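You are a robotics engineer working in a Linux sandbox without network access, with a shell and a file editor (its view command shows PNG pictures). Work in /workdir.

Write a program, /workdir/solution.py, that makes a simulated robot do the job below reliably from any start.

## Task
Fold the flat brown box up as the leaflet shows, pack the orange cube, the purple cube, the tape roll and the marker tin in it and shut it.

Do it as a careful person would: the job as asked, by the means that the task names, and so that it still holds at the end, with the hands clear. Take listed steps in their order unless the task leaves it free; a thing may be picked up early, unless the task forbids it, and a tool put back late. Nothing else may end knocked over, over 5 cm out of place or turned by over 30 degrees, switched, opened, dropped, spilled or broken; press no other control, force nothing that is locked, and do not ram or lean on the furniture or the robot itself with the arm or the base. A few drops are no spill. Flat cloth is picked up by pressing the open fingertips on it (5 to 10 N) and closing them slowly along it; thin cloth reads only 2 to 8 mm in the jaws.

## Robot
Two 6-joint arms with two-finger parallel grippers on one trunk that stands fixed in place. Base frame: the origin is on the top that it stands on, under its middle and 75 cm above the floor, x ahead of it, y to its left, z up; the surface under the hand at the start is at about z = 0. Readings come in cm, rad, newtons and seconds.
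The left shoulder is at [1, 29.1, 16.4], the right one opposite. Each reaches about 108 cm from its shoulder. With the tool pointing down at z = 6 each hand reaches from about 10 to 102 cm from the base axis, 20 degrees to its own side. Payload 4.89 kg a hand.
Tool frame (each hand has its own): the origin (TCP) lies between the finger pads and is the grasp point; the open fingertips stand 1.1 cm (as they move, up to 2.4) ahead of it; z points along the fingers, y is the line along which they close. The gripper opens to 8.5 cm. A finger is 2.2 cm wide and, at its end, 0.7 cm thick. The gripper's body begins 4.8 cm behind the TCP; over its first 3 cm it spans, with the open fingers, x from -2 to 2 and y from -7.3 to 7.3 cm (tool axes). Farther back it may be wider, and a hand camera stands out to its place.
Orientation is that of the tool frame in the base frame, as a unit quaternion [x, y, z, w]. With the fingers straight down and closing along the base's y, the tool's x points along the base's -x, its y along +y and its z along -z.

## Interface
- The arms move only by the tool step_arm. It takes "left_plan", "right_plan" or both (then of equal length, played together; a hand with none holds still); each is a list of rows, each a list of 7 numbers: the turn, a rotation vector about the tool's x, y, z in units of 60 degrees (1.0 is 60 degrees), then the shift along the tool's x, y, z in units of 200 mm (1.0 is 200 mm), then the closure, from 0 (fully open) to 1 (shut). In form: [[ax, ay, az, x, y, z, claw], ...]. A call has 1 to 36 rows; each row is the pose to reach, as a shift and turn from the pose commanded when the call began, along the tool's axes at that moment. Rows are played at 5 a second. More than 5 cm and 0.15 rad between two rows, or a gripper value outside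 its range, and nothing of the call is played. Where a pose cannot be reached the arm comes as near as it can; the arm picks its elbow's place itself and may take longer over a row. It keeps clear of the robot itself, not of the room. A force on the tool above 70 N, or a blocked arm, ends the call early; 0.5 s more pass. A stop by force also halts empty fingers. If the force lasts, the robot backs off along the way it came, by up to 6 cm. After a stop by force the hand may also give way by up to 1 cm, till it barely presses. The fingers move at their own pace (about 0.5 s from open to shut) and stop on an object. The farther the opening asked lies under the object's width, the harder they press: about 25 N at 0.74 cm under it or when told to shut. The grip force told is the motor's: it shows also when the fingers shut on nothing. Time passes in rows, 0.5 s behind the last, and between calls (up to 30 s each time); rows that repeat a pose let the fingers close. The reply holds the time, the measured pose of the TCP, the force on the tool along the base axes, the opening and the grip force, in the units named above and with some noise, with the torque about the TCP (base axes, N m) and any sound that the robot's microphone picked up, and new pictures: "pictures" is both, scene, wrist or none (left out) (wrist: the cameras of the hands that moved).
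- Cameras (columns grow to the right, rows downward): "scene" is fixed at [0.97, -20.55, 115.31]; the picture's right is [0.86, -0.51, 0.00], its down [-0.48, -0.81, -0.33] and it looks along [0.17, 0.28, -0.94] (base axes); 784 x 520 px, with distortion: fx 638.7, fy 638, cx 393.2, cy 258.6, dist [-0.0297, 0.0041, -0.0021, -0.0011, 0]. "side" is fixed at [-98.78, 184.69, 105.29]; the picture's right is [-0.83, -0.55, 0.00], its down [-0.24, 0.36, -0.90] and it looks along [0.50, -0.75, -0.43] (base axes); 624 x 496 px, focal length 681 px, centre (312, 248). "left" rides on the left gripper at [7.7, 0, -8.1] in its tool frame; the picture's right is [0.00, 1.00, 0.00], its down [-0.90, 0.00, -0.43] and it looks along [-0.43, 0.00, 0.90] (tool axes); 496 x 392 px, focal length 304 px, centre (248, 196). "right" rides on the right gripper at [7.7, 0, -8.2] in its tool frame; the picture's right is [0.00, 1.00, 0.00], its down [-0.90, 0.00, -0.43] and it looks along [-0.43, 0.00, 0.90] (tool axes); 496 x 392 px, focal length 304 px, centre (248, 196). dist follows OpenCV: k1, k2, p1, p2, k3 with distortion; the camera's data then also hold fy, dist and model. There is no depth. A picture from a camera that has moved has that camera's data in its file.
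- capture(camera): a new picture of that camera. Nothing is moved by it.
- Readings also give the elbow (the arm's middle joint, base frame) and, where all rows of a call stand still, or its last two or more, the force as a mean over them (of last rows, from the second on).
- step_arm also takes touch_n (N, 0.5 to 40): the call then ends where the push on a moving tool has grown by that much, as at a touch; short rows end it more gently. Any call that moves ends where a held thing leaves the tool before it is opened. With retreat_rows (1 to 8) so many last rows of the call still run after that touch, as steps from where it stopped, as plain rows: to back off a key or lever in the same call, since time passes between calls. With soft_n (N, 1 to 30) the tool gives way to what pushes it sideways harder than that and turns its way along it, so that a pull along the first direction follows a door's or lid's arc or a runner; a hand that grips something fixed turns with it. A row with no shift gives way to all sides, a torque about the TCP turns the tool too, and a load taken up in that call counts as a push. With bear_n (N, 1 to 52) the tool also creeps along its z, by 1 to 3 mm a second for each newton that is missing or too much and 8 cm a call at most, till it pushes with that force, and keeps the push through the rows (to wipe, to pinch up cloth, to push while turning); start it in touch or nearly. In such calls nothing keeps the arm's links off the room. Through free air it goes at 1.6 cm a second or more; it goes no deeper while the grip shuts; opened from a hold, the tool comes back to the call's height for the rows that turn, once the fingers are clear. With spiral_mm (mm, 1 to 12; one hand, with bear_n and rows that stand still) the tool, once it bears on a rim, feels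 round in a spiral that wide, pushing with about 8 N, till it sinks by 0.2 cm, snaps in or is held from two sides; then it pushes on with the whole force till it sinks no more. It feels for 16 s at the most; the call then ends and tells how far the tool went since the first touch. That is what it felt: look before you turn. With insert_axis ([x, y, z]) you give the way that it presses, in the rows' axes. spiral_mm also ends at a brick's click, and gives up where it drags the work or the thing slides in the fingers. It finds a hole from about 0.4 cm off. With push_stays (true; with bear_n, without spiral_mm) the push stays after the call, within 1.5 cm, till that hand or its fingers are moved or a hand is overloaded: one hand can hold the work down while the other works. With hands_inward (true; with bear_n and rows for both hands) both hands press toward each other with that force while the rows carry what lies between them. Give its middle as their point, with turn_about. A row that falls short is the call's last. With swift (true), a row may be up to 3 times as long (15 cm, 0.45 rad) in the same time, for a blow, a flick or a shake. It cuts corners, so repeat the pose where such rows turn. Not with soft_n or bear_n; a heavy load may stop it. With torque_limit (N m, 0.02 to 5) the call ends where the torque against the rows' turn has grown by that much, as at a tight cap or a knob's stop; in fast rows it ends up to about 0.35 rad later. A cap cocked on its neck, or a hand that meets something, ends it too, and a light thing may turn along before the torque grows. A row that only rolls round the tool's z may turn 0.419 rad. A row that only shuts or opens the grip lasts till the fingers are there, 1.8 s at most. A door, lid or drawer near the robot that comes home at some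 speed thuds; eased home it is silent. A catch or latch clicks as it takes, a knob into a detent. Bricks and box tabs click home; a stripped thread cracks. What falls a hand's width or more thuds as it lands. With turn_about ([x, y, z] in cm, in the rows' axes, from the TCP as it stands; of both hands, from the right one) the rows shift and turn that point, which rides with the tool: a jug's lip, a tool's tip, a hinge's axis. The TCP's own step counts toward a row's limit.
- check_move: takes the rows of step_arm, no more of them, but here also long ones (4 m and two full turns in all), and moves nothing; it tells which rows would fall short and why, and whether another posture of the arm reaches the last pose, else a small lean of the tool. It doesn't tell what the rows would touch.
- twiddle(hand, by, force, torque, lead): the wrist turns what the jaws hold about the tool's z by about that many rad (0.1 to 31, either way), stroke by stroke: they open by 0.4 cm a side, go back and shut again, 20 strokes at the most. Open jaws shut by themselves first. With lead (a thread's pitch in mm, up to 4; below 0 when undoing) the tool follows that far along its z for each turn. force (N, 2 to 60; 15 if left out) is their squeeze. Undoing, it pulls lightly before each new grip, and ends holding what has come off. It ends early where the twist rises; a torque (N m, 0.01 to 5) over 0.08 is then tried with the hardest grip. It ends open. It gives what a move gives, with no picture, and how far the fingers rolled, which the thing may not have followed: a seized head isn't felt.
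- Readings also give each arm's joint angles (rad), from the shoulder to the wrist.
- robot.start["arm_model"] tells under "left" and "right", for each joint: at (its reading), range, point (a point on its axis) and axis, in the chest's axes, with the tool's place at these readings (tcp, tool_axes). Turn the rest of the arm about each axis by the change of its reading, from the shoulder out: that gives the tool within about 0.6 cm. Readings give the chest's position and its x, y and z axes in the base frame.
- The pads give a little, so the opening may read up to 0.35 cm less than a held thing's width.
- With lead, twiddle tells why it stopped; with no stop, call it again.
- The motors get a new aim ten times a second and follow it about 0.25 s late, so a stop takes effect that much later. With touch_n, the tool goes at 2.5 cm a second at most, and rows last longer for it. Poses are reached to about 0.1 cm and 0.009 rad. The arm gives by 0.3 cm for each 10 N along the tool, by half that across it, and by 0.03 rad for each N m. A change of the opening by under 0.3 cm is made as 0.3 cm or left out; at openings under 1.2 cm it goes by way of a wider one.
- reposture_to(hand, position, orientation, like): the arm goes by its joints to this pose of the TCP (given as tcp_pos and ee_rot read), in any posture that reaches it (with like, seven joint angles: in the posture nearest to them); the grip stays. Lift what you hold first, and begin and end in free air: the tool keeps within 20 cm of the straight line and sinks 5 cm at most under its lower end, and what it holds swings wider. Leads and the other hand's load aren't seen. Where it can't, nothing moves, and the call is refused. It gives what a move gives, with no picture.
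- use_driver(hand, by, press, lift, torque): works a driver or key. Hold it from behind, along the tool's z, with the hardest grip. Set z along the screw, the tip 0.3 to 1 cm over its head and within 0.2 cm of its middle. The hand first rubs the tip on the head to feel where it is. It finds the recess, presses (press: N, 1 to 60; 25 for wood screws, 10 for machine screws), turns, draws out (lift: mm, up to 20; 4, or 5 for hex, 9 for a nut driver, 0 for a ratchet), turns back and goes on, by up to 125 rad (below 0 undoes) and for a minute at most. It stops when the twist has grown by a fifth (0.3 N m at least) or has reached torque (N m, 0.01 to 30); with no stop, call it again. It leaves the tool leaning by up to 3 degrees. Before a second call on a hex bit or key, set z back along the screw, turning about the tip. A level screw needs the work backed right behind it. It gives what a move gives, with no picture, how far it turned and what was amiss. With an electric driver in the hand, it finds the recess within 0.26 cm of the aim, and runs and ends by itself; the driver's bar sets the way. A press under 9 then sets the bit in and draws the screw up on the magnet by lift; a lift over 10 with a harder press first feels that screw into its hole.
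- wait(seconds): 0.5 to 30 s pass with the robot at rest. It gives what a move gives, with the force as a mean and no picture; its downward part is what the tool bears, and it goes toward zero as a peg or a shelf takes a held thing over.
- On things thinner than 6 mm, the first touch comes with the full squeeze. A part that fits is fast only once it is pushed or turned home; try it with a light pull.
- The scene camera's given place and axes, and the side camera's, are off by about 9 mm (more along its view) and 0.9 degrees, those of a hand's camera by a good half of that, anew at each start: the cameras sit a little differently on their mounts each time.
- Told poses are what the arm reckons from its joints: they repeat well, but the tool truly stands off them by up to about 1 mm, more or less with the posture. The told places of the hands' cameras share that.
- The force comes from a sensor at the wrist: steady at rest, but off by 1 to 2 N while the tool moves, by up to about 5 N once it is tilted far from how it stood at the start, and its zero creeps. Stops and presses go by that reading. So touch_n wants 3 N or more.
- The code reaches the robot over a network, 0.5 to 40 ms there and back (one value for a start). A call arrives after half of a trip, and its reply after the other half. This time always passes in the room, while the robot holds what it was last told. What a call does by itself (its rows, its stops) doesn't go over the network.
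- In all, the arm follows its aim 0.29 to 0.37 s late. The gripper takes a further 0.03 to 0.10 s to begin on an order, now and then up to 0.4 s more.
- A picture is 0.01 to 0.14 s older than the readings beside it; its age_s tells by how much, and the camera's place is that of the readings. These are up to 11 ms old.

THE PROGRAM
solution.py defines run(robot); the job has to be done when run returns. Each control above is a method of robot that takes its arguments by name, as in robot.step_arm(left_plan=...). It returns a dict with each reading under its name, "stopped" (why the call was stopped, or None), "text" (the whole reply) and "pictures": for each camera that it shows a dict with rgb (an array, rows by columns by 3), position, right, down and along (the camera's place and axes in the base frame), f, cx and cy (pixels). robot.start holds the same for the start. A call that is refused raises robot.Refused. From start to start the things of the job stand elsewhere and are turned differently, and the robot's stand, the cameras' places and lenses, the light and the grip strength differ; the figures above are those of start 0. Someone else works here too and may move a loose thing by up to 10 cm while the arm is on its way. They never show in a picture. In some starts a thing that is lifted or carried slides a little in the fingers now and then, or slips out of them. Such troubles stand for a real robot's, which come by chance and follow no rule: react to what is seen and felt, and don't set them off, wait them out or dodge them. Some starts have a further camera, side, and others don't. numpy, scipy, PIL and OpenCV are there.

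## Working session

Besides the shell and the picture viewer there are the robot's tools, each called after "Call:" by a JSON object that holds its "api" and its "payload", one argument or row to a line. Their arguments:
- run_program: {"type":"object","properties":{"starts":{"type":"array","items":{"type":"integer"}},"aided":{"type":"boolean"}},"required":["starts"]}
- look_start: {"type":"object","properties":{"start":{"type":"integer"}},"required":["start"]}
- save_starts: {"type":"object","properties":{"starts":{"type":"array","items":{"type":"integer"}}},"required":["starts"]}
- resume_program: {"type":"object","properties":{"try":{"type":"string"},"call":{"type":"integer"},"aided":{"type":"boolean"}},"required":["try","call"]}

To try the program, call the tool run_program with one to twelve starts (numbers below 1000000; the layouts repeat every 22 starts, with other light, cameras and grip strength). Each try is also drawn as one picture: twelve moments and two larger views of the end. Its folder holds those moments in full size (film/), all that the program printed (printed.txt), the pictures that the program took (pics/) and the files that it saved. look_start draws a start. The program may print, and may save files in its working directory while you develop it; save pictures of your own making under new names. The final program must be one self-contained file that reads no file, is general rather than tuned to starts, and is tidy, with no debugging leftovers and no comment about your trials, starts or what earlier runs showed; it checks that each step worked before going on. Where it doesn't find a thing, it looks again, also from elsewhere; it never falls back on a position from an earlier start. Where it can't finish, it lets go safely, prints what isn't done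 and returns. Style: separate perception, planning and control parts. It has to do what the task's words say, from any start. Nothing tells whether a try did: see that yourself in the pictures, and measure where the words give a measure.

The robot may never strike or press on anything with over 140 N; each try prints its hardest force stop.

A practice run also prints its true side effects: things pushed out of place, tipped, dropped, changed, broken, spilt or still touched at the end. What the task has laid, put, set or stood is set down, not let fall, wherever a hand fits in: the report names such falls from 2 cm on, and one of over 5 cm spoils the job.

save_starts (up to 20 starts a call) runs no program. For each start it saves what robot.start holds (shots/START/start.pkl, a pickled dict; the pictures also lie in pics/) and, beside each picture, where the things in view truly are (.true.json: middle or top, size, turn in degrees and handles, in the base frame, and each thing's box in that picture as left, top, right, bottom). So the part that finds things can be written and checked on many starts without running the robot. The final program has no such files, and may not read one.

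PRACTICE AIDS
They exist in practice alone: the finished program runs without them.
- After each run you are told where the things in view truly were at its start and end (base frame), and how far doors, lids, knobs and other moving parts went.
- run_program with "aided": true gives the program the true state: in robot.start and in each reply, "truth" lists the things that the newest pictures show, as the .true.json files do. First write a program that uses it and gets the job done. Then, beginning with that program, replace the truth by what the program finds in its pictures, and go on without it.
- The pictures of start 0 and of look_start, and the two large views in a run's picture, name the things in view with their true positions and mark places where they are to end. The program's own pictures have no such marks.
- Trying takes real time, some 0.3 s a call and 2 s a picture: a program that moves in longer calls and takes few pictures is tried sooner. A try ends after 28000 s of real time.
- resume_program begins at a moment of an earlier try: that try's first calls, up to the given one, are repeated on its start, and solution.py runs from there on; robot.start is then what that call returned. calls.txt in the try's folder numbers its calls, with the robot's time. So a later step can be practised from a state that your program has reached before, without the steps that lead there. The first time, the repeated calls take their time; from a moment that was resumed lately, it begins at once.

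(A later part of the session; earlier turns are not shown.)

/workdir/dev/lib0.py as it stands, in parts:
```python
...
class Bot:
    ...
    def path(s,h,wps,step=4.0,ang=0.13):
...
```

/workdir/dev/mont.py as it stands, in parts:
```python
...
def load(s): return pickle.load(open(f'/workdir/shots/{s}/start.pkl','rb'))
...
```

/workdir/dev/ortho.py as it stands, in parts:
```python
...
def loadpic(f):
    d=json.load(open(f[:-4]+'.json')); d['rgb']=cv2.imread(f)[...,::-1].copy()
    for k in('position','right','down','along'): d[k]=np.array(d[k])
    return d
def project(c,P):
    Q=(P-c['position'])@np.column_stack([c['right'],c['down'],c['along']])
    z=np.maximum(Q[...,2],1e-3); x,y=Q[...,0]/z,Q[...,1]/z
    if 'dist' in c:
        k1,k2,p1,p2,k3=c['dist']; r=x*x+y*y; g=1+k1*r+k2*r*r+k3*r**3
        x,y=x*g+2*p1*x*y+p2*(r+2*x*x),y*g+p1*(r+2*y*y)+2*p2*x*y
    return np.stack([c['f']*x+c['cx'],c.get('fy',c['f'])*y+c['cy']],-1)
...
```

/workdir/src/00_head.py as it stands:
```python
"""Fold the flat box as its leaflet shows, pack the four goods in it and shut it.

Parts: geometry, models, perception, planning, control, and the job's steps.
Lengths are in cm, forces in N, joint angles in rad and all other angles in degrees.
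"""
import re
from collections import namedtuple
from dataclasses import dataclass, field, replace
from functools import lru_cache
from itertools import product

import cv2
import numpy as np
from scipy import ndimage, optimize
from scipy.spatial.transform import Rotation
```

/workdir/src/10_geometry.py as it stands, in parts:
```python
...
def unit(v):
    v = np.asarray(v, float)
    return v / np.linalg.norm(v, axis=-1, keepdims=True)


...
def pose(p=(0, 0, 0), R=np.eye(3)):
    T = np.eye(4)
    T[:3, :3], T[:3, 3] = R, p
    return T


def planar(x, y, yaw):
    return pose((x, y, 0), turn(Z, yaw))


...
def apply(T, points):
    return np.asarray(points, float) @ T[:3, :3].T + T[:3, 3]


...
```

```bash
cd /workdir; cat src/30_motion.py src/40_strokes.py
```

```text
# ======================================================================================
# Planning: free space
# ======================================================================================
@dataclass
class Scene:
    """What is known of the things on the table."""
    box: np.ndarray = None
    angles: dict = field(default_factory=dict)
    leaflet: np.ndarray = None
    tray: np.ndarray = None

    def furniture_distance(self, points):
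        """Distance to the leaflet and to the tray with its goods."""
        distance = np.full(points.shape[:-1], 99.0)
        if self.leaflet is not None:
            distance = leaflet_distance(points, self.leaflet)
        if self.tray is not None:
            for half in ([*TRAY_SIZE / 2, TRAY_RIM], [*TRAY_SIZE / 2 - 2.0, 4.0]):
                distance = np.minimum(distance, block_distance(points, (self.tray, np.array(half))))
        return distance

    def box_distance(self, points, skip=()):
        """Distance to the raised panels of the box."""
        distance = np.full(points.shape[:-1], 99.0)
        if self.box is not None:
            for name, (T, half) in raised_blocks(self.angles).items():
                if name not in skip:
                    distance = np.minimum(distance, block_distance(points, (self.box @ T, half)))
        return distance

    def box_room(self, places, shapes):
        """The room around the box at each place, in all these shapes. Flat card slides under the robot."""
        points = np.unique(np.concatenate([box_points(angles) for angles in shapes]).round(1), axis=0)
        raised = apply_all(places, points[points[:, 2] > 2 * CARD])
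        return np.minimum.reduce([self.furniture_distance(apply_all(places, points)).min(-1),
                                  rod_distance(raised, POST + BASES).min(-1, initial=99.0),
                                  places[..., 0, 3] - 6.0])


def own_clearance(hand, q, balls):
    """How far an arm is from its joints' ends (1 cm for 0.015 rad), from itself and from the post."""
    far, fore = GRIPPER | (PARTS == "wrist"), PARTS == "fore"
    room = np.minimum.reduce([
        np.minimum(q - JOINT_LOW, JOINT_HIGH - q).min(-1) / 0.015,
        ball_gaps(balls[..., far, :], RADII[far], balls[..., HEAVY, :], GUARD[HEAVY] + 0.8),
        ball_gaps(balls[..., GRIPPER, :], RADII[GRIPPER], balls[..., fore, :], RADII[fore] + 0.5),
        (rod_distance(balls[..., 6:, :], POST) - RADII[6:]).min(-1) - 0.5])
    return np.nan_to_num(room, nan=-99.0)


def clearance(scene, hand, q, claw, neighbour=None, touching=None):
    """The least room around an arm at joint angles q. `neighbour` holds the other arm's balls.
    With `touching` (the panels being worked on) the fingers may meet the table and the box."""
    balls = balls_of(hand, q, claw)
    moving, radii, parts = balls[..., 3:, :], RADII[3:], PARTS[3:]
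    solid = np.minimum(scene.box_distance(moving, touching or ()), moving[..., 2] - CARD) - radii
    if touching is not None:
        solid = solid[..., ~np.isin(parts, ("pad", "link"))]
    room = np.minimum.reduce([own_clearance(hand, q, balls), solid.min(-1),
                              (scene.furniture_distance(moving) - radii).min(-1)])
    if neighbour is not None:
        room = np.minimum(room, ball_gaps(balls, GUARD, neighbour, GUARD))
    return np.nan_to_num(room, nan=-99.0)


def joint_line(a, b, step=0.04):
    return np.linspace(a, b, int(np.abs(b - a).max() / step) + 2)


def find_route(room_at, start, goal, tries=400):
    """Joint-space corners of a free way from start to goal (two trees that grow toward each other).
    The way keeps 2.5 cm of room, less only near ends that have less. Returns None if there is none."""
    rng = np.random.default_rng(0)
    ends = np.array([start, goal])
    end_room = np.minimum(room_at(ends) - 0.25, 2.5)

    def free_part(a, b):
        line = joint_line(a, b)
        from_ends = np.linalg.norm(line[:, None] - ends, axis=-1)
        needed = np.minimum((end_room + 2.5 * from_ends).min(1), 2.5)
        blocked = np.flatnonzero(room_at(line) < needed)
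        return (line, True) if len(blocked) == 0 else (line[:blocked[0]], False)

    if free_part(start, goal)[1]:
        return [start, goal]
    trees = [[[start]], [[goal]]]
    for k in range(tries):
        target = blend_joints(start, goal, rng.uniform()) + rng.normal(0, 0.25 + 0.5 * k / tries, 6) * [1, 1, 1, 1, 0.6, 2]
        joined = []
        for tree in trees:
            branch = min(tree, key=lambda way: np.linalg.norm(way[-1] - target))
            line, whole = free_part(branch[-1], target)
            if len(line) > 2:
                tree.append(branch + [line[-1] if whole else line[-2]])
                target = tree[-1][-1]
            joined.append(tree[-1] if len(line) > 2 and (whole or not joined) else None)
        if all(way is not None for way in joined):
            way = joined[0] + joined[1][-2::-1]
            way = way if way[0] is start else way[::-1]
            for _ in range(30):
                dense = np.concatenate([joint_line(a, b, 0.15)[:-1] for a, b in zip(way, way[1:])] + [[goal]])
                i, j = np.sort(rng.integers(len(dense), size=2))
                if j > i + 1 and free_part(dense[i], dense[j])[1]:
                    way = [*dense[:i + 1], *dense[j:]]
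            return way
        trees.reverse()
    return None


def blend_joints(a, b, share):
    return a + share * (b - a)


# ======================================================================================
# Planning: strokes, in the box's frame
# ======================================================================================
@dataclass
class Way:
    """One way to do a stroke: the hand's orientation, its key poses, and where the other hand may pin."""
    turn: np.ndarray
    offset: float
    poses: np.ndarray
    pins: tuple
    cost: float


@dataclass
class Stroke:
    """One hand's work on the box. `shapes` are the crease angles that the box goes through."""
    kind: str
    panel: str
    ways: list
    claw: float
    touching: tuple
    shapes: list


def orientations(facings, leans, towards):
    """Orientations with their costs."""
    tilts = [(0, 0)] + list(product(leans, towards))
    return [(upright(facing, lean, toward), lean / 20) for lean, toward in tilts for facing in facings]


PIN_TURNS = orientations(range(0, 360, 45), (12, 24), range(0, 360, 45))
SIGN = {"right": 1.0, "left": -1.0}
Flap = namedtuple("Flap", "crease outward length offsets pin_back")
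FLAPS = {"inner": Flap(-15.2 * Y, -Y, 5.15, (0,), (18.5, 22.0)),
         "front": Flap(-9.9 * Y, -Y, 5.85, (0,), (13.2, 16.7)),
         "flap": Flap(33.5 * Y, Y, 4.1, (0, -4, 4), (13.0, 16.0))}
for side, s in SIGN.items():
    FLAPS[side + " side"] = Flap(9.4 * s * X, s * X, 5.0, (0, -5, 5), (16.0,))
    FLAPS[side + " wing"] = Flap(9.0 * s * X + 25.5 * Y, s * X, 4.2, (0, -3.5, 3.5), (15.5,))
FINGER = 0.63  # from the tool's axis to the outer face of the shut fingers


def flap_point(flap, offset, out, z):
    """The place `out` beyond a flap's crease and `offset` along it."""
    return flap.crease + np.cross(Z, flap.outward) * offset + flap.outward * out + Z * z


def pressing_point(flap, offset, deg):
    """Where the shut fingertips hold a flap folded by this angle."""
    reach, (cos, sin, _) = flap.length - 1.0, heading(deg)
    return flap_point(flap, offset, reach * cos + CARD / 2 * sin + FINGER, reach * sin + CARD / 2 * (1 - cos))


def flap_stroke(name, angles, peak):
    """Lifts a flat flap by its edge and folds it over."""
    flap = FLAPS[name]
    along = np.degrees(np.arctan2(*flap.outward[1::-1])) + np.array([90, -90])
    ways = []
    for offset, (R, cost) in product(flap.offsets, orientations(along, (10,), along)):
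        tips = [flap_point(flap, offset, flap.length + 1.4, z) for z in (8, 0)]
        tips += [pressing_point(flap, offset, deg) for deg in (90, peak)]
        pins = tuple(tuple(flap_point(flap, offset, -back, CARD)) for back in flap.pin_back)
        ways.append(Way(R, offset, np.array([at_tip(p, R) for p in tips]), pins, 2 * cost + abs(offset) / 20))
    return Stroke("flap", name, ways, 1.0, (name,), [{**angles, name: deg} for deg in (0, 60, 100, peak)])


def ear_signs(name):
    return SIGN[name.split()[0]], 1.0 if "back" in name else -1.0


def ear_path(name, angles, R, peak, count):
    """The fingertips' way round an ear's crease, from outside the side wall until the ear is at `peak`."""
    (sx, sy), radius = ear_signs(name), 4.6
    crease_x = 9.4 + 3.0 * heading(angles[PANELS[name].parent])[0]
    normal = heading(peak) * [sx, sy, 0]
    half = 1.1 * abs(normal @ R[:, 0]) + FINGER * abs(normal @ R[:, 1]) + CARD / 2
    sweep = np.radians(np.linspace(-35, peak - np.degrees(np.arcsin(half / radius)), count))
    return np.column_stack([sx * (crease_x - radius * np.sin(sweep)), sy * (9.55 + radius * np.cos(sweep)),
                            np.full(count, 2.0)])


def ear_stroke(name, angles, peak):
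    sx, sy = ear_signs(name)
    pins = tuple((x, y, CARD) for x, y in [(-5 * sx, 0), (0, -5 * sy), (5 * sx, -5 * sy), (-5 * sx, -5 * sy)])
    ways = []
    for R, cost in orientations(range(0, 360, 45), (8,), (90 * sy, 90 - 90 * sx)):
        tips = ear_path(name, angles, R, peak, 4)
        ways.append(Way(R, 0, np.array([at_tip(p, R) for p in [tips[0] + 7 * Z, *tips]]), pins, 3 * cost))
    return Stroke("ear", name, ways, 1.0, (name, PANELS[name].parent), [{**angles, name: deg} for deg in (0, 45, 90)])


def front_stroke(angles):
    """Lifts the inner wall, pulls the front wall up by it and rolls it over the ears."""
    lift = flap_stroke("inner", angles, 110)
    for way in lift.ways:
        way.poses = np.concatenate([way.poses, [at_tip((0, y, z), way.turn) for y, z in ((-10, 13), (-6, 6), (-9, 1.5))]])
    shapes = lift.shapes + [{**angles, "front": deg} for deg in (45, 90)]
    return Stroke("front", "front", lift.ways, 0.4, ("front", "rim", "inner"), shapes)


def lid_point(back, lid, reach):
    """Where the shut fingertips touch the lid's outside, `reach` from its crease."""
    return apply(panel_frame("lid", {"back": back, "lid": lid}), [0, 15.0 + reach, 0]) + FINGER * Y


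def back_stroke(angles):
    """Lifts the lid by its end and stands the back wall up."""
    ways = []
    for R, cost in orientations((0, 180), (10,), (0, 180)):
        tips = [(0, 35.1, 8), (0, 35.1, 0), lid_point(45, 0, 18.5), lid_point(90, 10, 15)]
        ways.append(Way(R, 0, np.array([at_tip(p, R) for p in tips]), ((0, -3, CARD), (0, -6, CARD)), 2 * cost))
    return Stroke("back", "back", ways, 1.0, ("lid", "flap"), [{**angles, "back": deg} for deg in (0, 30, 60, 90)])


def shut_stroke(angles):
    ways = []
    for R, cost in orientations(range(0, 360, 45), (15,), (0, 90, 180)):
        tips = [lid_point(55, 0, 19) + 5 * Y, lid_point(90, 10, 15), lid_point(90, 50, 14), lid_point(90, 90, 14)]
        ways.append(Way(R, 0, np.array([at_tip(p, R) for p in tips]), ((0, -9.6, 5.3),), cost))
    shapes = [angles] + [{**angles, "back": 90, "lid": deg} for deg in (0, 45, 90)]
    return Stroke("shut", "lid", ways, 1.0, tuple(PANELS), shapes)


# ======================================================================================
# Planning: which hand does what, and where the box has to lie for it
# ======================================================================================
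Plan = namedtuple("Plan", "room hand way pin")
AMPLE = 3.0  # more room than this is no gain


def arm_room(scene, hand, poses, claw):
    """The room around an arm, the box aside, through each row of poses; also its joint angles and balls."""
    q = joints_for(hand, poses)
    balls = balls_of(hand, q, claw)
    room = np.minimum(own_clearance(hand, q, balls), (scene.furniture_distance(balls[..., 3:, :]) - RADII[3:]).min(-1))
    jumps = np.abs(np.diff(q, axis=-2)).max((-1, -2), initial=0.0) > 2.5
    return np.where(jumps, -99.0, np.nan_to_num(room, nan=-99.0).min(-1)), q, balls


def box_clearance(scene, shapes, balls, touching):
    """The room between an arm and the box in these shapes; the fingers may meet the panels named."""
    fingers = np.isin(PARTS, ("pad", "link"))
    room = []
    for angles in shapes:
        shaped = replace(scene, angles=angles)
        room += [(shaped.box_distance(balls[..., ~GRIPPER, :]) - RADII[~GRIPPER]).min(-1),
                 (shaped.box_distance(balls[..., PARTS == "hand", :], touching) - RADII[PARTS == "hand"]).min(-1) + 1]
        if not touching:
            room.append((shaped.box_distance(balls[..., fingers, :]) - RADII[fingers]).min(-1) + 1.5)
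    return np.nan_to_num(np.min(room, axis=0), nan=-99.0)


def way_rooms(scene, stroke, hand):
    room, _, balls = arm_room(scene, hand, scene.box @ np.array([way.poses for way in stroke.ways]), stroke.claw)
    heavy = np.min([replace(scene, angles=angles).box_distance(balls[..., HEAVY, :]) for angles in stroke.shapes], axis=0)
    return np.minimum(room, np.nan_to_num((heavy - RADII[HEAVY]).min((-1, -2)), nan=-99.0)), balls


def pin_options(scene, stroke, hand, pins):
    """The poses in which a hand can pin the box down: poses, their room, their costs and the arm's balls."""
    poses = np.array([[at_tip(np.add(p, dz * Z), R) for dz in (0, 7)] for p in pins for R, _ in PIN_TURNS])
    room, _, balls = arm_room(scene, hand, scene.box @ poses, 1.0)
    costs = np.array([cost for _, cost in PIN_TURNS] * len(pins))
    good = np.flatnonzero(room > 0)
    shapes = stroke.shapes[:2] if stroke.kind == "shut" else stroke.shapes
    room = np.minimum(room[good], box_clearance(scene, shapes, balls[good, 0], ("front", "rim", "inner") * (stroke.kind == "shut")))
    return poses[good, 0], room, costs[good], balls[good, 0]


def plan_stroke(scene, stroke):
    """The best choice of hand, way and pin for a stroke, with the box where it lies."""
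    best, best_score = Plan(-99.0, None, None, None), -99.0
    for hand in HANDS:
        rooms, balls = way_rooms(scene, stroke, hand)
        scores = np.minimum(rooms, AMPLE) - [way.cost for way in stroke.ways]
        pinning = {}
        for i in np.argsort(-scores)[:12]:
            way = stroke.ways[i]
            if rooms[i] <= 0 or scores[i] <= best_score:
                continue
            if way.pins not in pinning:
                pinning[way.pins] = pin_options(scene, stroke, other(hand), way.pins)
            poses, pin_rooms, costs, pin_balls = pinning[way.pins]
            if len(poses):
                apart = np.min([ball_gaps(pin_balls, GUARD, key, GUARD) for key in balls[i]], axis=0)
                room = np.minimum(np.minimum(apart, pin_rooms), rooms[i])
                score = np.minimum(room, AMPLE) - way.cost - 0.5 * costs + 0.01 * (np.minimum(apart, 8) - 8)
                if score.max() > best_score:
                    j = np.argmax(score)
                    best, best_score = Plan(room[j], hand, way, poses[j]), score[j]
    return best


def place_grid(scene):
    yaw = yaw_of(scene.box)
    return np.array([planar(x, y, yaw + spin) for x in np.arange(8.0, 38, 1.5) for y in np.arange(-24.0, 32, 2.5)
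                     for spin in range(-50, 51, 10) if abs(wrap(yaw + spin)) < 50])
```

```bash
cd /workdir; cat src/50_control.py src/60_folder.py dev/y_lib.py
```

```text
# ======================================================================================
# Control
# ======================================================================================
class Arms:
    """Moves the hands by poses in the base frame and keeps track of what they were told."""
    MAX_ROWS = 36

    def __init__(self, robot):
        self.robot, self.reply = robot, robot.start
        self.aim = {hand: self.pose(hand) for hand in HANDS}
        self.claw = {hand: round(claw_for(self.width(hand)), 1) for hand in HANDS}
        self.pressing = {hand: 0.0 for hand in HANDS}
        self.carrying = {hand: False for hand in HANDS}

    def pose(self, hand):
        return pose(self.reply[hand + "_tcp_pos"], Rotation.from_quat(self.reply[hand + "_ee_rot"]).as_matrix())

    def joints(self, hand):
        return np.delete(self.reply[hand + "_joint angles"], 2)

    def force(self, hand):
        return np.array(self.reply[hand + "_contact_force"])

    def width(self, hand):
        return self.reply[hand + "_grip_width"]

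    def tip(self, hand):
        return apply(self.pose(hand), [0, 0, tip_ahead(self.claw[hand])])

    def balls(self, hand):
        return balls_of(hand, self.joints(hand), self.claw[hand])

    def heard(self, word):
        return word in self.reply["text"]

    def play(self, hand, rows, **options):
        """Plays rows of (pose, claw). Returns whether a touch that was asked for ended them."""
        hitches = 0
        while rows:
            turned = [gap(self.aim[hand], T)[1] > 2.8 for T, _ in rows[:self.MAX_ROWS]] + [True]
            part, back = rows[:turned.index(True)], np.linalg.inv(self.aim[hand])
            plan = [[*Rotation.from_matrix((back @ T)[:3, :3]).as_rotvec() / (np.pi / 3), *(back @ T)[:3, 3] / 20, claw]
                    for T, claw in part]
            self.reply = self.robot.step_arm(**{hand + "_plan": np.array(plan).tolist()}, **options)
            stopped = self.reply["stopped"] or "out of reach" * ("out of reach" in self.reply["text"])
            row = re.search(r"row (\d+)", stopped)
            done = min(int(row[1]), len(part)) if row else len(part)
            self.aim[hand], self.claw[hand] = part[done - 1]
            self.pressing[hand], rows = options.get("bear_n", 0.0), rows[done:]
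            if not stopped:
                continue
            self.aim[hand], hitches = self.pose(hand), hitches + 1
            if "as much as was asked" in stopped:
                return True
            if "left the tool" not in stopped or self.carrying[hand] or hitches > 8:
                raise Failed(f"the {hand} hand's move ended early ({stopped})")
            rows = self.bridge(self.aim[hand], self.claw[hand], *part[done - 1], 2.0) + rows
        return False

    @staticmethod
    def bridge(start, start_claw, goal, claw, step):
        """The rows of a straight line, at most `step` cm each."""
        distance, angle = gap(start, goal)
        count = int(max(distance / step, angle / min(0.13, 0.06 * step + 0.02))) + 1
        return [(blend(start, goal, k / count), float(start_claw + (claw - start_claw) * k / count))
                for k in range(1, count + 1)]

    def follow(self, hand, poses, claw=None, step=4.0, settle=0, **options):
        """Goes through poses in straight lines and stands for `settle` rows."""
        rows = [(self.aim[hand], self.claw[hand])]
        for target in zip(poses, np.broadcast_to(self.claw[hand] if claw is None else claw, len(poses))):
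            rows += self.bridge(*rows[-1], *target, step)
        return self.play(hand, rows[1:] + rows[-1:] * settle, **options)

    def shift(self, hand, by, **options):
        return self.follow(hand, [shifted(self.aim[hand], by)], **options)

    def feel(self, hand, by, force=4.0, step=0.25):
        """Moves slowly until the hand touches something; returns whether it did."""
        return self.shift(hand, by, step=step, touch_n=force)

    def grip(self, hand, claw):
        self.play(hand, [(self.aim[hand], claw)] * 3)

    def wait(self, seconds):
        self.reply = self.robot.wait(seconds=seconds)

    def press(self, hand, force):
        """Bears on what is under the fingertips and keeps doing so while the other hand works."""
        self.play(hand, [(self.aim[hand], self.claw[hand])] * 10, bear_n=force, push_stays=True)
        self.aim[hand] = self.pose(hand)

    def withdraw(self, hand, by):
        """Moves off from a contact, then takes the measured pose as the aim."""
        sunk = 0.035 * self.pressing[hand] * self.aim[hand][:3, 2]
        self.aim[hand] = shifted(self.aim[hand], sunk)
        self.shift(hand, np.asarray(by) - sunk, step=2.0)
        self.aim[hand] = self.pose(hand)

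    def travel(self, scene, hand, goal, claw):
        """Takes a hand through free space to a pose, or to joint angles. Returns False if no way is free."""
        start, neighbour = self.joints(hand), self.balls(other(hand))
        end = goal if goal.ndim == 1 else joints_for(hand, goal)
        claws = {self.claw[hand], claw}
        room_at = lambda q: np.min([clearance(scene, hand, q, c, neighbour) for c in claws], axis=0)
        way = find_route(room_at, start, end) if room_at(end) > 0 else None
        if way is None:
            return False
        dense = tcp_for(hand, np.concatenate([joint_line(a, b, 0.008) for a, b in zip(way, way[1:])]))
        self.aim[hand] = last = self.pose(hand)
        rows = []
        for k, T in enumerate(dense):
            distance, angle = gap(last, T)
            if distance > 3.0 or angle > 0.11 or k == len(dense) - 1:
                rows.append((T, claw))
                last = T
        self.play(hand, rows + rows[-1:])
        self.aim[hand] = self.pose(hand)
        return True


# ======================================================================================
# Control: the work on the box
# ======================================================================================
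PARKING = np.array([[pan, lift, elbow, lift + elbow, np.pi / 2, 0.0] for pan in np.arange(-1.8, 1.1, 0.2)
                    for lift, elbow in ((-0.3, 1.75), (-0.5, 1.7), (0.1, 1.3))])


class Bench:
    """The two hands at the box. Points and orientations are given in the box's frame."""

    def __init__(self, arms, scene, eyes):
        self.arms, self.scene, self.eyes = arms, scene, eyes

    def tip(self, hand):
        return apply(np.linalg.inv(self.scene.box), self.arms.tip(hand))

    def direction(self, v):
        return self.scene.box[:3, :3] @ v

    def trace(self, hand, points, R, claw=1.0, finger=0, step=0.8, settle=0, **options):
        """Takes the fingertips through points."""
        claws = np.broadcast_to(claw, len(points))
        poses = [self.scene.box @ at_tip(p, R, c, finger) for p, c in zip(points, claws)]
        return self.arms.follow(hand, poses, claws, step, settle, **options)

    def step_aside(self, hand, busy):
        """Parks a hand clear of `busy`, the balls of the other arm's coming poses."""
        self.release(hand)
        claw, busy = self.arms.claw[hand], np.reshape(busy, (-1, len(RADII), 3))
        room = np.min([clearance(self.scene, hand, PARKING, claw, balls) for balls in [*busy, self.arms.balls(other(hand))]], 0)
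        effort = np.abs(PARKING - self.arms.joints(hand))[:, :3].sum(1)
        for i in np.argsort(effort - 2 * np.minimum(room, 4))[:6]:
            if room[i] > 0 and self.arms.travel(self.scene, hand, PARKING[i], claw):
                return
        raise Failed(f"the {hand} arm has no free way to step aside")

    def bring(self, hand, goal, claw, later=()):
        """Takes a hand to a pose in the base frame. The other arm makes room for it, and for `later` poses."""
        self.release(hand)
        busy = balls_of(hand, joints_for(hand, np.array([goal, *later])), claw)
        crowded = ball_gaps(busy, GUARD, self.arms.balls(other(hand)), GUARD).min() < 1.0
        if not crowded and self.arms.travel(self.scene, hand, goal, claw):
            return
        self.step_aside(other(hand), busy)
        if not self.arms.travel(self.scene, hand, goal, claw):
            self.step_aside(other(hand), balls_of(hand, joint_line(self.arms.joints(hand), joints_for(hand, goal), 0.3), claw))
            if not self.arms.travel(self.scene, hand, goal, claw):
                raise Failed(f"the {hand} hand has no free way to its work")

    def release(self, hand):
        if self.arms.pressing[hand]:
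            self.arms.withdraw(hand, 7 * Z)

    def pin(self, hand, target):
        """Presses the box down with the shut fingers."""
        target = self.scene.box @ target
        self.bring(hand, shifted(target, 7 * Z), 1.0, [target])
        self.arms.follow(hand, [shifted(target, 0.7 * Z)], step=2.0)
        if not self.arms.feel(hand, -1.5 * Z):
            raise Failed("there is nothing to press on")
        self.arms.press(hand, 40.0)

    def take_up(self, stroke):
        """Pins the box with one hand and brings the other to the start of the stroke."""
        plan = plan_stroke(self.scene, stroke)
        if plan.room <= 0:
            raise Failed(f"there is no room to work on the {stroke.panel}")
        print('plan', stroke.panel, plan.hand, round(plan.room, 1), 'off', plan.way.offset, 'cost', round(plan.way.cost, 2), 'pin', plan.pin[:3, 3].round(1))
        self.release(plan.hand)
        self.pin(other(plan.hand), plan.pin)
        if not self.arms.travel(self.scene, plan.hand, self.scene.box @ plan.way.poses[0], 1.0):
            raise Failed(f"the {plan.hand} hand has no free way to the {stroke.panel}")
        self.eyes.check(self.scene, 'before')
        return plan.hand, plan.way

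    def find_edge(self, hand, R, edge, outward):
        """Feels for the table beside a flat edge, then for the edge. Returns where the fingertips are then."""
        self.trace(hand, [edge + 1.4 * outward + 0.8 * Z], R, step=2.0)
        if not self.arms.feel(hand, -1.5 * Z) or not self.arms.feel(hand, self.direction(-1.7 * outward), 5.0, 0.15):
            raise Failed("the card's edge is not where it was seen")
        return self.tip(hand)

    def lift_flap(self, hand, way, name):
        """Bears on a flap's edge, so that friction takes it along, and swings it up past upright."""
        flap = FLAPS[name]
        edge = self.find_edge(hand, way.turn, flap_point(flap, way.offset, flap.length, 0), flap.outward)
        middle, radius = edge - flap.length * flap.outward - 0.05 * Z, flap.length - 0.5
        arc = [middle + radius * (flap.outward * cos + Z * sin) for cos, sin, _ in map(heading, range(0, 101, 5))]
        self.trace(hand, arc[:1] * 2 + arc, way.turn)

    def fold_flap(self, hand, way, name, peak, hold):
        """Folds a raised flap on to `peak` and holds it there, since card sets while it is held."""
        flap = FLAPS[name]
        point = lambda deg: pressing_point(flap, way.offset, deg)
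        self.trace(hand, [point(deg) for deg in np.linspace(100, peak, 7)], way.turn)
        self.arms.wait(hold)
        self.eyes.check(self.scene, 'peak', hand)
        clear = flap_point(flap, way.offset, 4.0 if name == "inner" else 3.0, flap.length - 1.0)
        self.trace(hand, [point(deg) for deg in (peak - 20, 100)] + [clear, clear + 5 * Z], way.turn, step=1.5)

    def fold_ear(self, hand, way, name, peak, hold):
        path = ear_path(name, self.scene.angles, way.turn, peak, 16)
        self.trace(hand, path[:1], way.turn, step=2.0)
        self.trace(hand, path[1:], way.turn)
        self.arms.wait(hold)
        self.eyes.check(self.scene, 'peak', hand)
        self.trace(hand, [*path[-2:7:-1], path[8] + 7 * Z], way.turn, step=1.5)

    def pull_up_front(self, hand, R):
        """Takes the raised inner wall between the fingers and pulls the front wall up by it."""
        self.trace(hand, [(0, -16.2, 9), (0, -16.2, 2.3)], R, 0.25, step=2.0)
        self.trace(hand, [(0, -15.55, 2.3)], R, 1.0, step=0.15, settle=2)
        arc = [(0, -9.9 - 5.65 * cos, 2.3 + 5.65 * sin) for cos, sin, _ in map(heading, np.linspace(0, 91, 14))]
        self.trace(hand, arc, R)
        self.arms.wait(2.0)
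        self.eyes.check(self.scene, 'front up', hand)
        self.trace(hand, [(0, -11.0, 7.8), (0, -12.5, 8), (0, -12.5, 13)], R, [1.0, 0.1, 0.1], step=1.0)

    def slide(self, hand, grip, places):
        """Takes a standing wall between the fingers and slides the box through places."""
        start = self.scene.box @ grip
        self.bring(hand, shifted(start, 6 * Z), 0.45, [place @ grip for place in places])
        self.arms.follow(hand, [start], step=2.0)
        self.arms.grip(hand, 1.0)
        self.arms.follow(hand, [place @ grip for place in places], step=1.5, settle=1)
        self.scene.box = places[-1]
        self.arms.grip(hand, 0.55)
        self.arms.withdraw(hand, 6 * Z)
np.set_printoptions(precision=2,suppress=True,linewidth=200)
NAMES={'front wall':'front','wall top':'rim','inner wall':'inner','back wall':'back','lid flap':'flap','right lid wing':'right wing','left lid wing':'left wing'}
def short(n): return n.replace('right ','R').replace('left ','L').replace('front ear','FE').replace('back ear','BE')
def absorb(sc,r,seen=None):
    for t in r.get('truth',[]):
        n=t['name']
        if n=='flat brown box':
            sc.box=planar(*t['centre'][:2],t['yaw'])
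            if seen is not None: seen['BOX']=(*t['centre'],t['yaw'],t['tilt'])
        elif n.startswith('flat brown') and 'now' in t:
            n=NAMES.get(n[15:],n[15:]); sc.angles[n]=t['now']
            if seen is not None: seen[short(n)]=t['now']
        elif n=='flat box leaflet': sc.leaflet=planar(*t['centre'][:2],t['yaw']+90)@pose([-LEAFLET_DEPTH/2,0,0])
        elif n=='goods tray': sc.tray=planar(*t['centre'][:2],t['yaw'])
class Truth:
    def __init__(s,robot,arms): s.r=robot; s.a=arms; s.last={}; s.cams='left right'
    def check(s,sc,tag='',h=None,cams=None):
        seen={}; t=s.a.reply['text']
        for c in (cams or s.cams).split(): absorb(sc,s.r.capture(camera=c),seen)
        ch={k:v for k,v in seen.items() if (v!=s.last.get(k) if k=='BOX' else abs(v-s.last.get(k,0))>1.2)}; s.last.update(ch)
        print(tag,*((apply(np.linalg.inv(sc.box),s.a.tip(h)).round(1),'F',(sc.box[:3,:3].T@s.a.force(h)).round(1),'w',s.a.width(h)) if h else ()),*(f'{k}={v}' for k,v in sorted(ch.items())),*[l for l in t.split('\n') if 'sound' in l or 'click' in l or 'heard' in l])
def lab(robot,angles={},leaflet=None,box=None,tray=None,pressing=None):
    a=Arms(robot); sc=Scene(); sc.angles.update(angles)
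    if leaflet: sc.leaflet=planar(*leaflet[:2],leaflet[2]+90)@pose([-LEAFLET_DEPTH/2,0,0])
    if box: sc.box=planar(*box)
    if tray: sc.tray=planar(*tray)
    if pressing: a.pressing[pressing]=40
    absorb(sc,robot.start); E=Truth(robot,a); E.last={short(k):v for k,v in angles.items()}
    return Bench(a,sc,E),a,sc,E
def do_flap(B,n,peak,hold):
    h,w=B.take_up(flap_stroke(n,B.scene.angles,peak)); B.lift_flap(h,w,n); B.fold_flap(h,w,n,peak,hold); B.eyes.check(B.scene,'free')
def do_ear(B,n,peak=145,hold=2.5):
    h,w=B.take_up(ear_stroke(n,B.scene.angles,peak)); B.fold_ear(h,w,n,peak,hold); B.eyes.check(B.scene,'free')
```

View /workdir/start0/pics/000_scene.png

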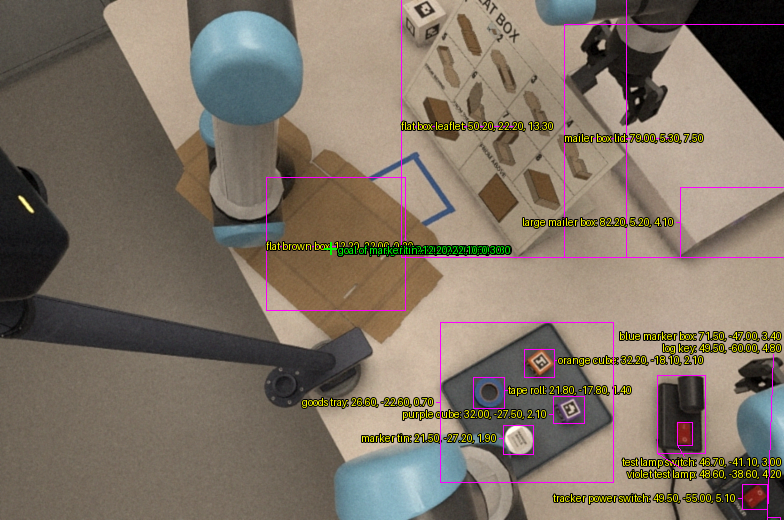

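```bash
cd /workdir; ls view runs/038_start11 runs/038_start11/pics | head -80; cat runs/038_start11/printed.txt | tail -30; cat dev/m.py; cat dev/x5.py dev/x6.py dev/x4.py
```

```text
runs/038_start11:
calls.txt
film
film.png
pics
printed.txt
solution.py

runs/038_start11/pics:
187_left.json
187_left.png
188_right.json
188_right.png
191_left.json
191_left.png
192_right.json
192_right.png
195_left.json
195_left.png
196_right.json
196_right.png
198_left.json
198_left.png
199_right.json
199_right.png

view:
a.png
b.png
c.png
d.png
scene0.png
scene10.png
True
bear [ -5.9 -21.8   0.2] F [ -0.5 -15.3  -0.1] w 0.0 BOX=(27.8, 0.0, 0.1, 11.0, 0)
inner up [ -6.  -16.3   5.3] F [-3.8 -0.8 14.7] w 0.0 BOX=(27.9, 0.0, 0.1, 11.0, 0) inner=90.8 rim=4.1
inner set [ -5.9 -14.7   4.8] F [-9.8 12.4 37.9] w 0.0 inner=114.1 rim=-0.7
back [ -6.  -17.5   5.1] F [-17.6 -10.1  63.9] w 0.0 inner=84.1 rim=-2.8
Traceback (most recent call last):
  File "solution.py", line 934, in run
    p=bear(-15.6); mid=p+5.4*Y
  File "solution.py", line 923, in bear
    B.trace(h,[(x,y-1.1-1.0,.8)],R,step=2); a.feel(h,-1.5*Z); a.shift(h,.1*Z)
    ~~~~~~~^^^^^^^^^^^^^^^^^^^^^^^^^^^^^^^
  File "solution.py", line 776, in trace
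    return self.arms.follow(hand, poses, claws, step, settle, **options)
           ~~~~~~~~~~~~~~~~^^^^^^^^^^^^^^^^^^^^^^^^^^^^^^^^^^^^^^^^^^^^^
  File "solution.py", line 704, in follow
    return self.play(hand, rows[1:] + rows[-1:] * settle, **options)
           ~~~~~~~~~^^^^^^^^^^^^^^^^^^^^^^^^^^^^^^^^^^^^^^^^^^^^^^^^
  File "solution.py", line 687, in play
    raise Failed(f"the {hand} hand's move ended early ({stopped})")
<run_path>.Failed: the right hand's move ended early (stopped in row 2 (right hand): the force on the tool passed its limit at 98 N (the readings are from after the stop); the commanded pose is now the measured one)
import sys,cv2,numpy as np
# usage: m.py out cols scale files...
out,cols,sc=sys.argv[1],int(sys.argv[2]),float(sys.argv[3]); fs=sys.argv[4:]
ims=[cv2.imread(f) for f in fs]
h,w=int(ims[0].shape[0]*sc),int(ims[0].shape[1]*sc)
M=np.zeros(((len(ims)+cols-1)//cols*h,cols*w,3),np.uint8)
for i,(f,im) in enumerate(zip(fs,ims)):
    im=cv2.resize(im,(w,h),interpolation=cv2.INTER_CUBIC if sc>1 else cv2.INTER_AREA)
    im=np.clip(im.astype(float)*min(2.0,235/np.percentile(im,99)),0,255).astype(np.uint8)
    cv2.putText(im,f.split('/')[-1][:-4],(4,14),0,0.5,(0,255,255),1)
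    M[i//cols*h:(i//cols+1)*h,i%cols*w:(i%cols+1)*w]=im
cv2.imwrite('/workdir/view/'+out+'.png',M)
def run(robot):
    ang={'right side':80,'left side':79.5,'right front ear':82.6,'left front ear':85,'right back ear':83,'left back ear':85,'front':47,'inner':23}
    B,a,sc,E=lab(robot,ang,(49.2,-23,-90),(27.9,0,11),pressing='left'); h='right'
    R=sc.box[:3,:3].T@a.pose(h)[:3,:3]; R=upright(round(yaw_of(R)/90)*90); lead=int(np.sign(R[1,1])); print(R,lead)
    B.trace(h,[(0,-18,12),(0,-17,7.5)],R,1.0,step=2); E.check(sc,'behind',h)
    B.trace(h,[(0,-12,8)],R); E.check(sc,'p1',h)
    B.trace(h,[(0,-10.7,8.4)],R); E.check(sc,'p2',h)
    for al in (25,50,70,88):
        B.trace(h,[(0,-10.2+3.4*np.sin(np.radians(t))-0.5*np.cos(np.radians(t)),5.6+3.0*np.cos(np.radians(t))+.3*np.sin(np.radians(t))) for t in (al-10,al)],R); E.check(sc,f'arc{al}',h)
    p=B.tip(h)+[0,0.35,0]; p=np.array([0,-6.5,5.95])
    B.trace(h,[p]*8,R,np.linspace(1,claw_for(4.2),8),lead); E.check(sc,'opened',h)
    c=claw_for(4.2)
    for z in (5,4,3,1.5):
        B.trace(h,[(0,-6.0,z)],R,c,lead,step=.4); E.check(sc,f'down{z}',h)
    for w in (3,2,1.2,0):
        y=-10.2+max(w,0.95)/2
        B.trace(h,[(0,y,1.5)],R,claw_for(w),0,step=.2,settle=2); E.check(sc,f'pinch{w}',h)

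def run(robot):
    ang={'right side':87,'left side':87,'right front ear':90,'left front ear':90,'right back ear':83,'left back ear':85,'front':90,'inner':121,'rim':58}
    B,a,sc,E=lab(robot,ang,(49.2,-23,-90),(28,-.7,11),pressing='left'); h='right'; R=upright(180); a.claw[h]=1.0
    a.shift(h,B.direction([0,.15,0]),step=.2,settle=2); a.grip(h,claw_for(1.25)); E.check(sc,f'loose',h)
    st=Stroke('shut','lid',[],1.0,(),[ang])
    poses,room,costs,balls=pin_options(sc,st,'left',[(7.8,-9.55,5.6),(-7.8,-9.55,5.6)])
    ap=ball_gaps(balls,GUARD,a.balls(h),GUARD); s=np.minimum(np.minimum(ap,room),3)-.3*costs; j=np.argmax(s); print(poses[j],room[j],ap[j])
    B.release('left'); T=sc.box@poses[j]
    print(a.travel(sc,'left',shifted(T,4*Z),1.0)); a.follow('left',[shifted(T,.7*Z)],step=2)
    print(a.feel('left',-1.5*Z)); E.check(sc,'touch','left')
    for k in range(7):
        a.shift('left',-.25*Z,step=.2,settle=2); E.check(sc,f'down{k}','left'); print([l for l in a.reply['text'].split('\n') if not l.startswith(('left_','right','chest','time'))])
        if abs(a.force('left')[2])>40: break
    a.grip(h,1.0); E.check(sc,f'pinch',h); print([l for l in a.reply['text'].split('\n') if not l.startswith(('left_','right','chest','time'))])
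    a.shift('left',6*Z); E.check(sc,f'off',h)
    a.grip(h,.5); E.check(sc,f'open',h)
    a.shift(h,9*Z); E.check(sc,f'up',h)
def run(robot):
    B,a,sc,E=lab(robot,{},(49.2,-23,-90),(22.2,-5.6,17))
    do_flap(B,'right side',152,6); do_flap(B,'left side',152,6)
    do_ear(B,'right front ear')
    B.slide('left',at_tip((9.4,3,2.5),upright(90)),[planar(25,-1,10),planar(27,2,0)]); E.check(sc,'slid')
    for n in ('left front ear','right back ear','left back ear'): do_ear(B,n)
    h,w=B.take_up(front_stroke(sc.angles)); B.lift_flap(h,w,'inner'); B.fold_flap(h,w,'inner',115,.5); E.check(sc,'free')
    B.pull_up_front(h,w.turn); E.check(sc,'free')
```

```bash
cd /workdir; cat dev/t9.py; python3 dev/t9.py; ls -lt view | head; grep -n "" runs/029_start11/calls.txt | tail -50 | cut -c1-100 | head -5; ls runs/029_start11/pics | tail -30
```

```text
import json,sys
sys.path.insert(0,'dev')
from ortho import *
exec(open('solution.py').read())
ims=[]; tilt=np.radians(float(sys.argv[1])); 
for s in range(20):
  for cam in ('scene','side','left','right'):
    c=loadpic(f'shots/{s}/pics/000_{cam}.png'); tr=json.load(open(f'shots/{s}/pics/000_{cam}.true.json'))
    tr=[v for v in tr.values() if isinstance(v,list)][0]
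    t=[t for t in tr if 'leaf' in t['name']]
    if not t: continue
    t=t[0]
    lf=planar(*t['centre'][:2],t['yaw']+90)@pose([-9.65,0,0])
    U,V=np.meshgrid(np.arange(25,-25,-1/6),np.arange(34,-4,-1/6))
    P=apply(lf,np.stack([V*np.sin(tilt),U,V*np.cos(tilt)],-1))
    uv=project(c,P).astype(np.float32)-.5
    ins=((uv>0)&(uv<c['rgb'].shape[1::-1])).all(-1).mean()
    n=apply(lf,[-np.cos(tilt),0,np.sin(tilt)])-lf[:3,3]
    if ins<.85 or n@unit(c['position']-lf[:3,3])<.35: continue
    im=cv2.remap(c['rgb'],uv[...,0],uv[...,1],cv2.INTER_CUBIC)
    if (im[30:200,30:270].mean(-1)>100).mean()<.55: continue
    L=26.5/np.cos(tilt)
    cv2.rectangle(im,(24,int((34-L)*6)),(276,204),(255,0,0),1); cv2.putText(im,f'{s}{cam}',(2,12),0,.45,(0,255,0),1); ims.append(im)
print(len(ims)); ims=ims[:20]
while len(ims)<20: ims.append(ims[0]*0)
cv2.imwrite('view/b.png',np.vstack([np.hstack(ims[i:i+5]) for i in range(0,20,5)])[...,::-1])
total 11184
-rw-r--r-- 1 agent agent  642214 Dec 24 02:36 b.png
-rw-r--r-- 1 agent agent  699015 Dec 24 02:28 c.png
-rw-r--r-- 1 agent agent  161003 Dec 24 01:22 a.png
-rw-r--r-- 1 agent agent 3635633 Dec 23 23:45 d.png
-rw-r--r-- 1 agent agent 3154969 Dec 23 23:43 scene10.png
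-rw-r--r-- 1 agent agent 3147188 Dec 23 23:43 scene0.png
161:161 274.7 s capture
162:162 274.8 s capture
163:163 276.6 s step_arm
164:164 276.6 s capture
165:165 276.6 s capture
226_right.json
226_right.png
229_left.json
229_left.png
230_right.json
230_right.png
232_left.json
232_left.png
233_right.json
233_right.png
235_left.json
235_left.png
236_right.json
236_right.png
238_left.json
238_left.png
239_right.json
239_right.png
241_left.json
241_left.png
242_right.json
242_right.png
244_left.json
244_left.png
245_right.json
245_right.png
247_left.json
247_left.png
248_right.json
248_right.pngTraceback (most recent call last):
  File "/workdir/dev/t9.py", line 5, in <module>
    ims=[]; tilt=np.radians(float(sys.argv[1]));
                                  ~~~~~~~~^^^
IndexError: list index out of range
```

```bash
cd /workdir; cat dev/ortho.py; cat > dev/t10.py <<'E'
import json,sys
sys.path.insert(0,'dev')
from ortho import *
exec(open('src/00_head.py').read()); exec(open('src/10_geometry.py').read())
tilt=np.radians(30); best=[]
for s in range(20):
  for cam in ('scene','side','left','right'):
    try: c=loadpic(f'shots/{s}/pics/000_{cam}.png')
    except Exception: continue
    tr=json.load(open(f'shots/{s}/pics/000_{cam}.true.json'))
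    tr=[v for v in tr.values() if isinstance(v,list)][0]
    t=[t for t in tr if 'leaf' in t['name']]
    if not t: continue
    t=t[0]
    lf=planar(*t['centre'][:2],t['yaw']+90)@pose([-9.65,0,0])
    U,V=np.meshgrid(np.arange(22,-22,-1/20),np.arange(31,-1,-1/20))
    P=apply(lf,np.stack([V*np.sin(tilt),U,V*np.cos(tilt)],-1))
    uv=project(c,P).astype(np.float32)-.5
    ins=((uv>0)&(uv<c['rgb'].shape[1::-1])).all(-1).mean()
    n=apply(lf,[-np.cos(tilt),0,np.sin(tilt)])-lf[:3,3]
    if ins<.95 or n@unit(c['position']-lf[:3,3])<.35: continue
    im=cv2.remap(c['rgb'],uv[...,0],uv[...,1],cv2.INTER_CUBIC)
    if (im.mean(-1)>100).mean()<.6: continue
    best.append((np.abs(cv2.Laplacian(cv2.GaussianBlur(im,(0,0),2),cv2.CV_32F)).mean(),s,cam,im))
best.sort(key=lambda b:-b[0]); print([b[:3] for b in best])
cv2.imwrite('view/b.png',best[0][3][...,::-1])
E
python3 dev/t10.py; python3 dev/m.py c 3 1 runs/029_start11/pics/{21[0-9],22[0-9]}_*.png; ls runs/029_start11/pics/*.png | wc -l
```

```text
import json,cv2,numpy as np,sys
def loadpic(f):
    d=json.load(open(f[:-4]+'.json')); d['rgb']=cv2.imread(f)[...,::-1].copy()
    for k in('position','right','down','along'): d[k]=np.array(d[k])
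    return d
def project(c,P):
    Q=(P-c['position'])@np.column_stack([c['right'],c['down'],c['along']])
    z=np.maximum(Q[...,2],1e-3); x,y=Q[...,0]/z,Q[...,1]/z
    if 'dist' in c:
        k1,k2,p1,p2,k3=c['dist']; r=x*x+y*y; g=1+k1*r+k2*r*r+k3*r**3
        x,y=x*g+2*p1*x*y+p2*(r+2*x*x),y*g+p1*(r+2*y*y)+2*p2*x*y
    return np.stack([c['f']*x+c['cx'],c.get('fy',c['f'])*y+c['cy']],-1)
def ortho(c,o,yaw,xr,yr,s=20,z=0.3):
    a=np.radians(yaw); X,Y=np.meshgrid(np.arange(xr[0],xr[1],1/s),np.arange(yr[1],yr[0],-1/s))
    P=np.stack([o[0]+X*np.cos(a)-Y*np.sin(a),o[1]+X*np.sin(a)+Y*np.cos(a),X*0+z],-1)
    uv=project(c,P).astype(np.float32)-0.5
    return cv2.remap(c['rgb'],uv[...,0],uv[...,1],cv2.INTER_CUBIC)
def grid(im,xr,yr,s):
    im=im.copy(); ov=im.copy()
    for x in range(int(np.ceil(xr[0])),int(xr[1])+1):
        u=int(round((x-xr[0])*s)); cv2.line(ov,(u,0),(u,im.shape[0]),(0,255,255) if x%5==0 else (0,0,255),1)
        if x%5==0: cv2.putText(im,str(x),(u+2,12),0,.45,(255,0,0),1)
    for y in range(int(np.ceil(yr[0])),int(yr[1])+1):
        v=int(round((yr[1]-y)*s)); cv2.line(ov,(0,v),(im.shape[1],v),(0,255,255) if y%5==0 else (0,0,255),1)
        if y%5==0: cv2.putText(im,str(y),(2,v-2),0,.45,(255,0,0),1)
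    return cv2.addWeighted(im,.8,ov,.2,0)
[(np.float32(1.6165104), 15, 'side'), (np.float32(1.61029), 18, 'side'), (np.float32(1.545271), 11, 'side'), (np.float32(1.5273846), 14, 'side'), (np.float32(1.5238477), 1, 'side'), (np.float32(1.5096668), 12, 'side'), (np.float32(1.5066377), 17, 'side'), (np.float32(1.3455067), 3, 'side'), (np.float32(1.2226231), 13, 'side'), (np.float32(1.1967508), 19, 'scene'), (np.float32(1.1908375), 16, 'side'), (np.float32(1.1884179), 0, 'scene'), (np.float32(1.1838524), 4, 'scene'), (np.float32(1.1708144), 6, 'scene'), (np.float32(1.1513612), 10, 'scene'), (np.float32(1.1471633), 8, 'side'), (np.float32(1.0989909), 17, 'scene'), (np.float32(1.0895473), 3, 'scene'), (np.float32(1.0778012), 12, 'scene'), (np.float32(1.0719472), 7, 'side'), (np.float32(1.0585938), 0, 'side'), (np.float32(1.044723), 11, 'scene'), (np.float32(1.0434808), 16, 'scene'), (np.float32(1.0345277), 5, 'scene'), (np.float32(1.0040838), 2, 'side'), (np.float32(0.99524266), 15, 'scene'), (np.float32(0.9821573), 9, 'side')]
33
```

View /workdir/view/b.png

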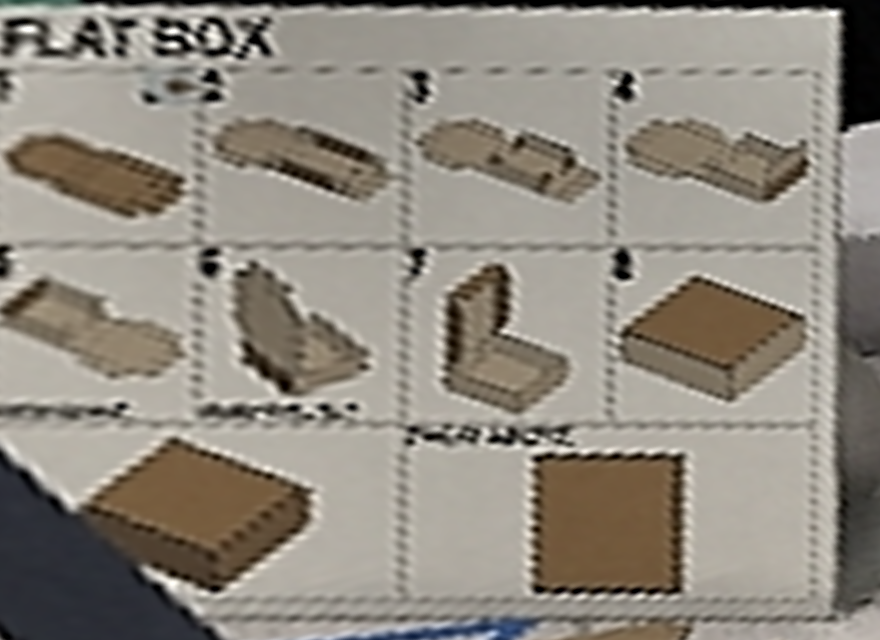

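```bash
cd /workdir; cat runs/029_start11/printed.txt | tail -22; ls runs/029_start11/pics/*.png | head -40 | xargs -n1 basename | tr '\n' ' '; python3 dev/m.py c 3 1 $(ls runs/029_start11/pics/*.png | tail -12)
```

```text
[[-1.  0.  0.]
 [ 0.  1.  0.]
 [ 0.  0. -1.]] 1
behind [  0.1 -17.    7.5] F [-0.2  0.5  0.1] w 0.0 BOX=(27.9, 0.0, 0.1, 11.0, 0) rim=2.7
p1 [  0. -12.   8.] F [-0.3 -0.6  1. ] w 0.0 RFE=84.2 front=67.2 inner=41.1 rim=4.8
p2 [  0.  -10.7   8.4] F [-0.1 -0.1 -0.4] w 0.0 RFE=86.1 front=74.8
arc25 [ 0.  -9.2  8.5] F [-0.5 -1.1  0.1] w 0.0 LFE=87.8 RFE=87.8 front=82.3 inner=42.4
arc50 [ 0.  -7.9  7.8] F [-0.2 -1.4  1.6] w 0.0 LFE=89.1 RFE=89.1 front=87.9 inner=51.6 rim=6.7
arc70 [ 0.  -7.1  6.9] F [ 0.  -0.8  2. ] w 0.0 LFE=91.3 RFE=91.2 front=90.7 inner=63.3 rim=8.5
arc88 [ 0.  -6.8  6. ] F [-0.  -1.7  3.4] w 0.0 RFE=92.4 inner=76.8 rim=11.6
opened [ 0.  -8.9  6. ] F [-0.6  1.7  3.2] w 4.28 LFE=86.9 RFE=87.1 front=78.9 inner=89.3
down5 [ 0.1 -8.4  5.3] F [-1.   1.4  8.2] w 4.19 LFE=95.1 Lside=81.6 RFE=94.1 Rside=81.4 front=85.3 inner=92.4
down4 [ 0.  -8.5  4.1] F [0.2 0.7 3.4] w 4.03 LFE=89.2 Lside=84.1 RFE=89.2 Rside=83.6 front=87.4 inner=107.6
down3 [ 0.  -8.4  3.1] F [-0.   1.3  4.8] w 4.03 front=89.7 inner=116.7 rim=13.0
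down1.5 [ 0.1 -8.2  1.6] F [-0.2  4.2  2.2] w 4.09 BOX=(27.9, -0.1, 0.1, 11.0, 0) inner=119.4
pinch3 [-0.  -8.2  1.3] F [ 2. 15.  0.] w 3.72 BOX=(28.0, -0.3, 0.1, 11.0, 0) Rside=84.8 inner=122.7
pinch2 [ 0.  -8.5  1.1] F [ 2.2 19.3 -6.1] w 3.16 BOX=(28.0, -0.7, 0.4, 11.0, 1) Lside=85.9 back=1.6 inner=126.7 rim=19.6
pinch1.2 [ 0.  -9.4  1.2] F [ 1.6  9.2 -0.4] w 1.27 BOX=(28.0, -0.7, 0.5, 11.0, 2) Lside=87.3 Rside=87.3 inner=123.2 rim=51.1
pinch0 [-0.  -9.6  1.3] F [ 2.4  7.  -0.7] w 0.93 BOX=(28.0, -0.7, 0.2, 11.0, 0) inner=121.5 rim=57.8
199_right.png 201_left.png 202_right.png 204_left.png 205_right.png 207_left.png 208_right.png 210_left.png 211_right.png 213_left.png 214_right.png 216_left.png 217_right.png 219_left.png 220_right.png 222_left.png 223_right.png 225_left.png 226_right.png 229_left.png 230_right.png 232_left.png 233_right.png 235_left.png 236_right.png 238_left.png 239_right.png 241_left.png 242_right.png 244_left.png 245_right.png 247_left.png 248_right.png 
```

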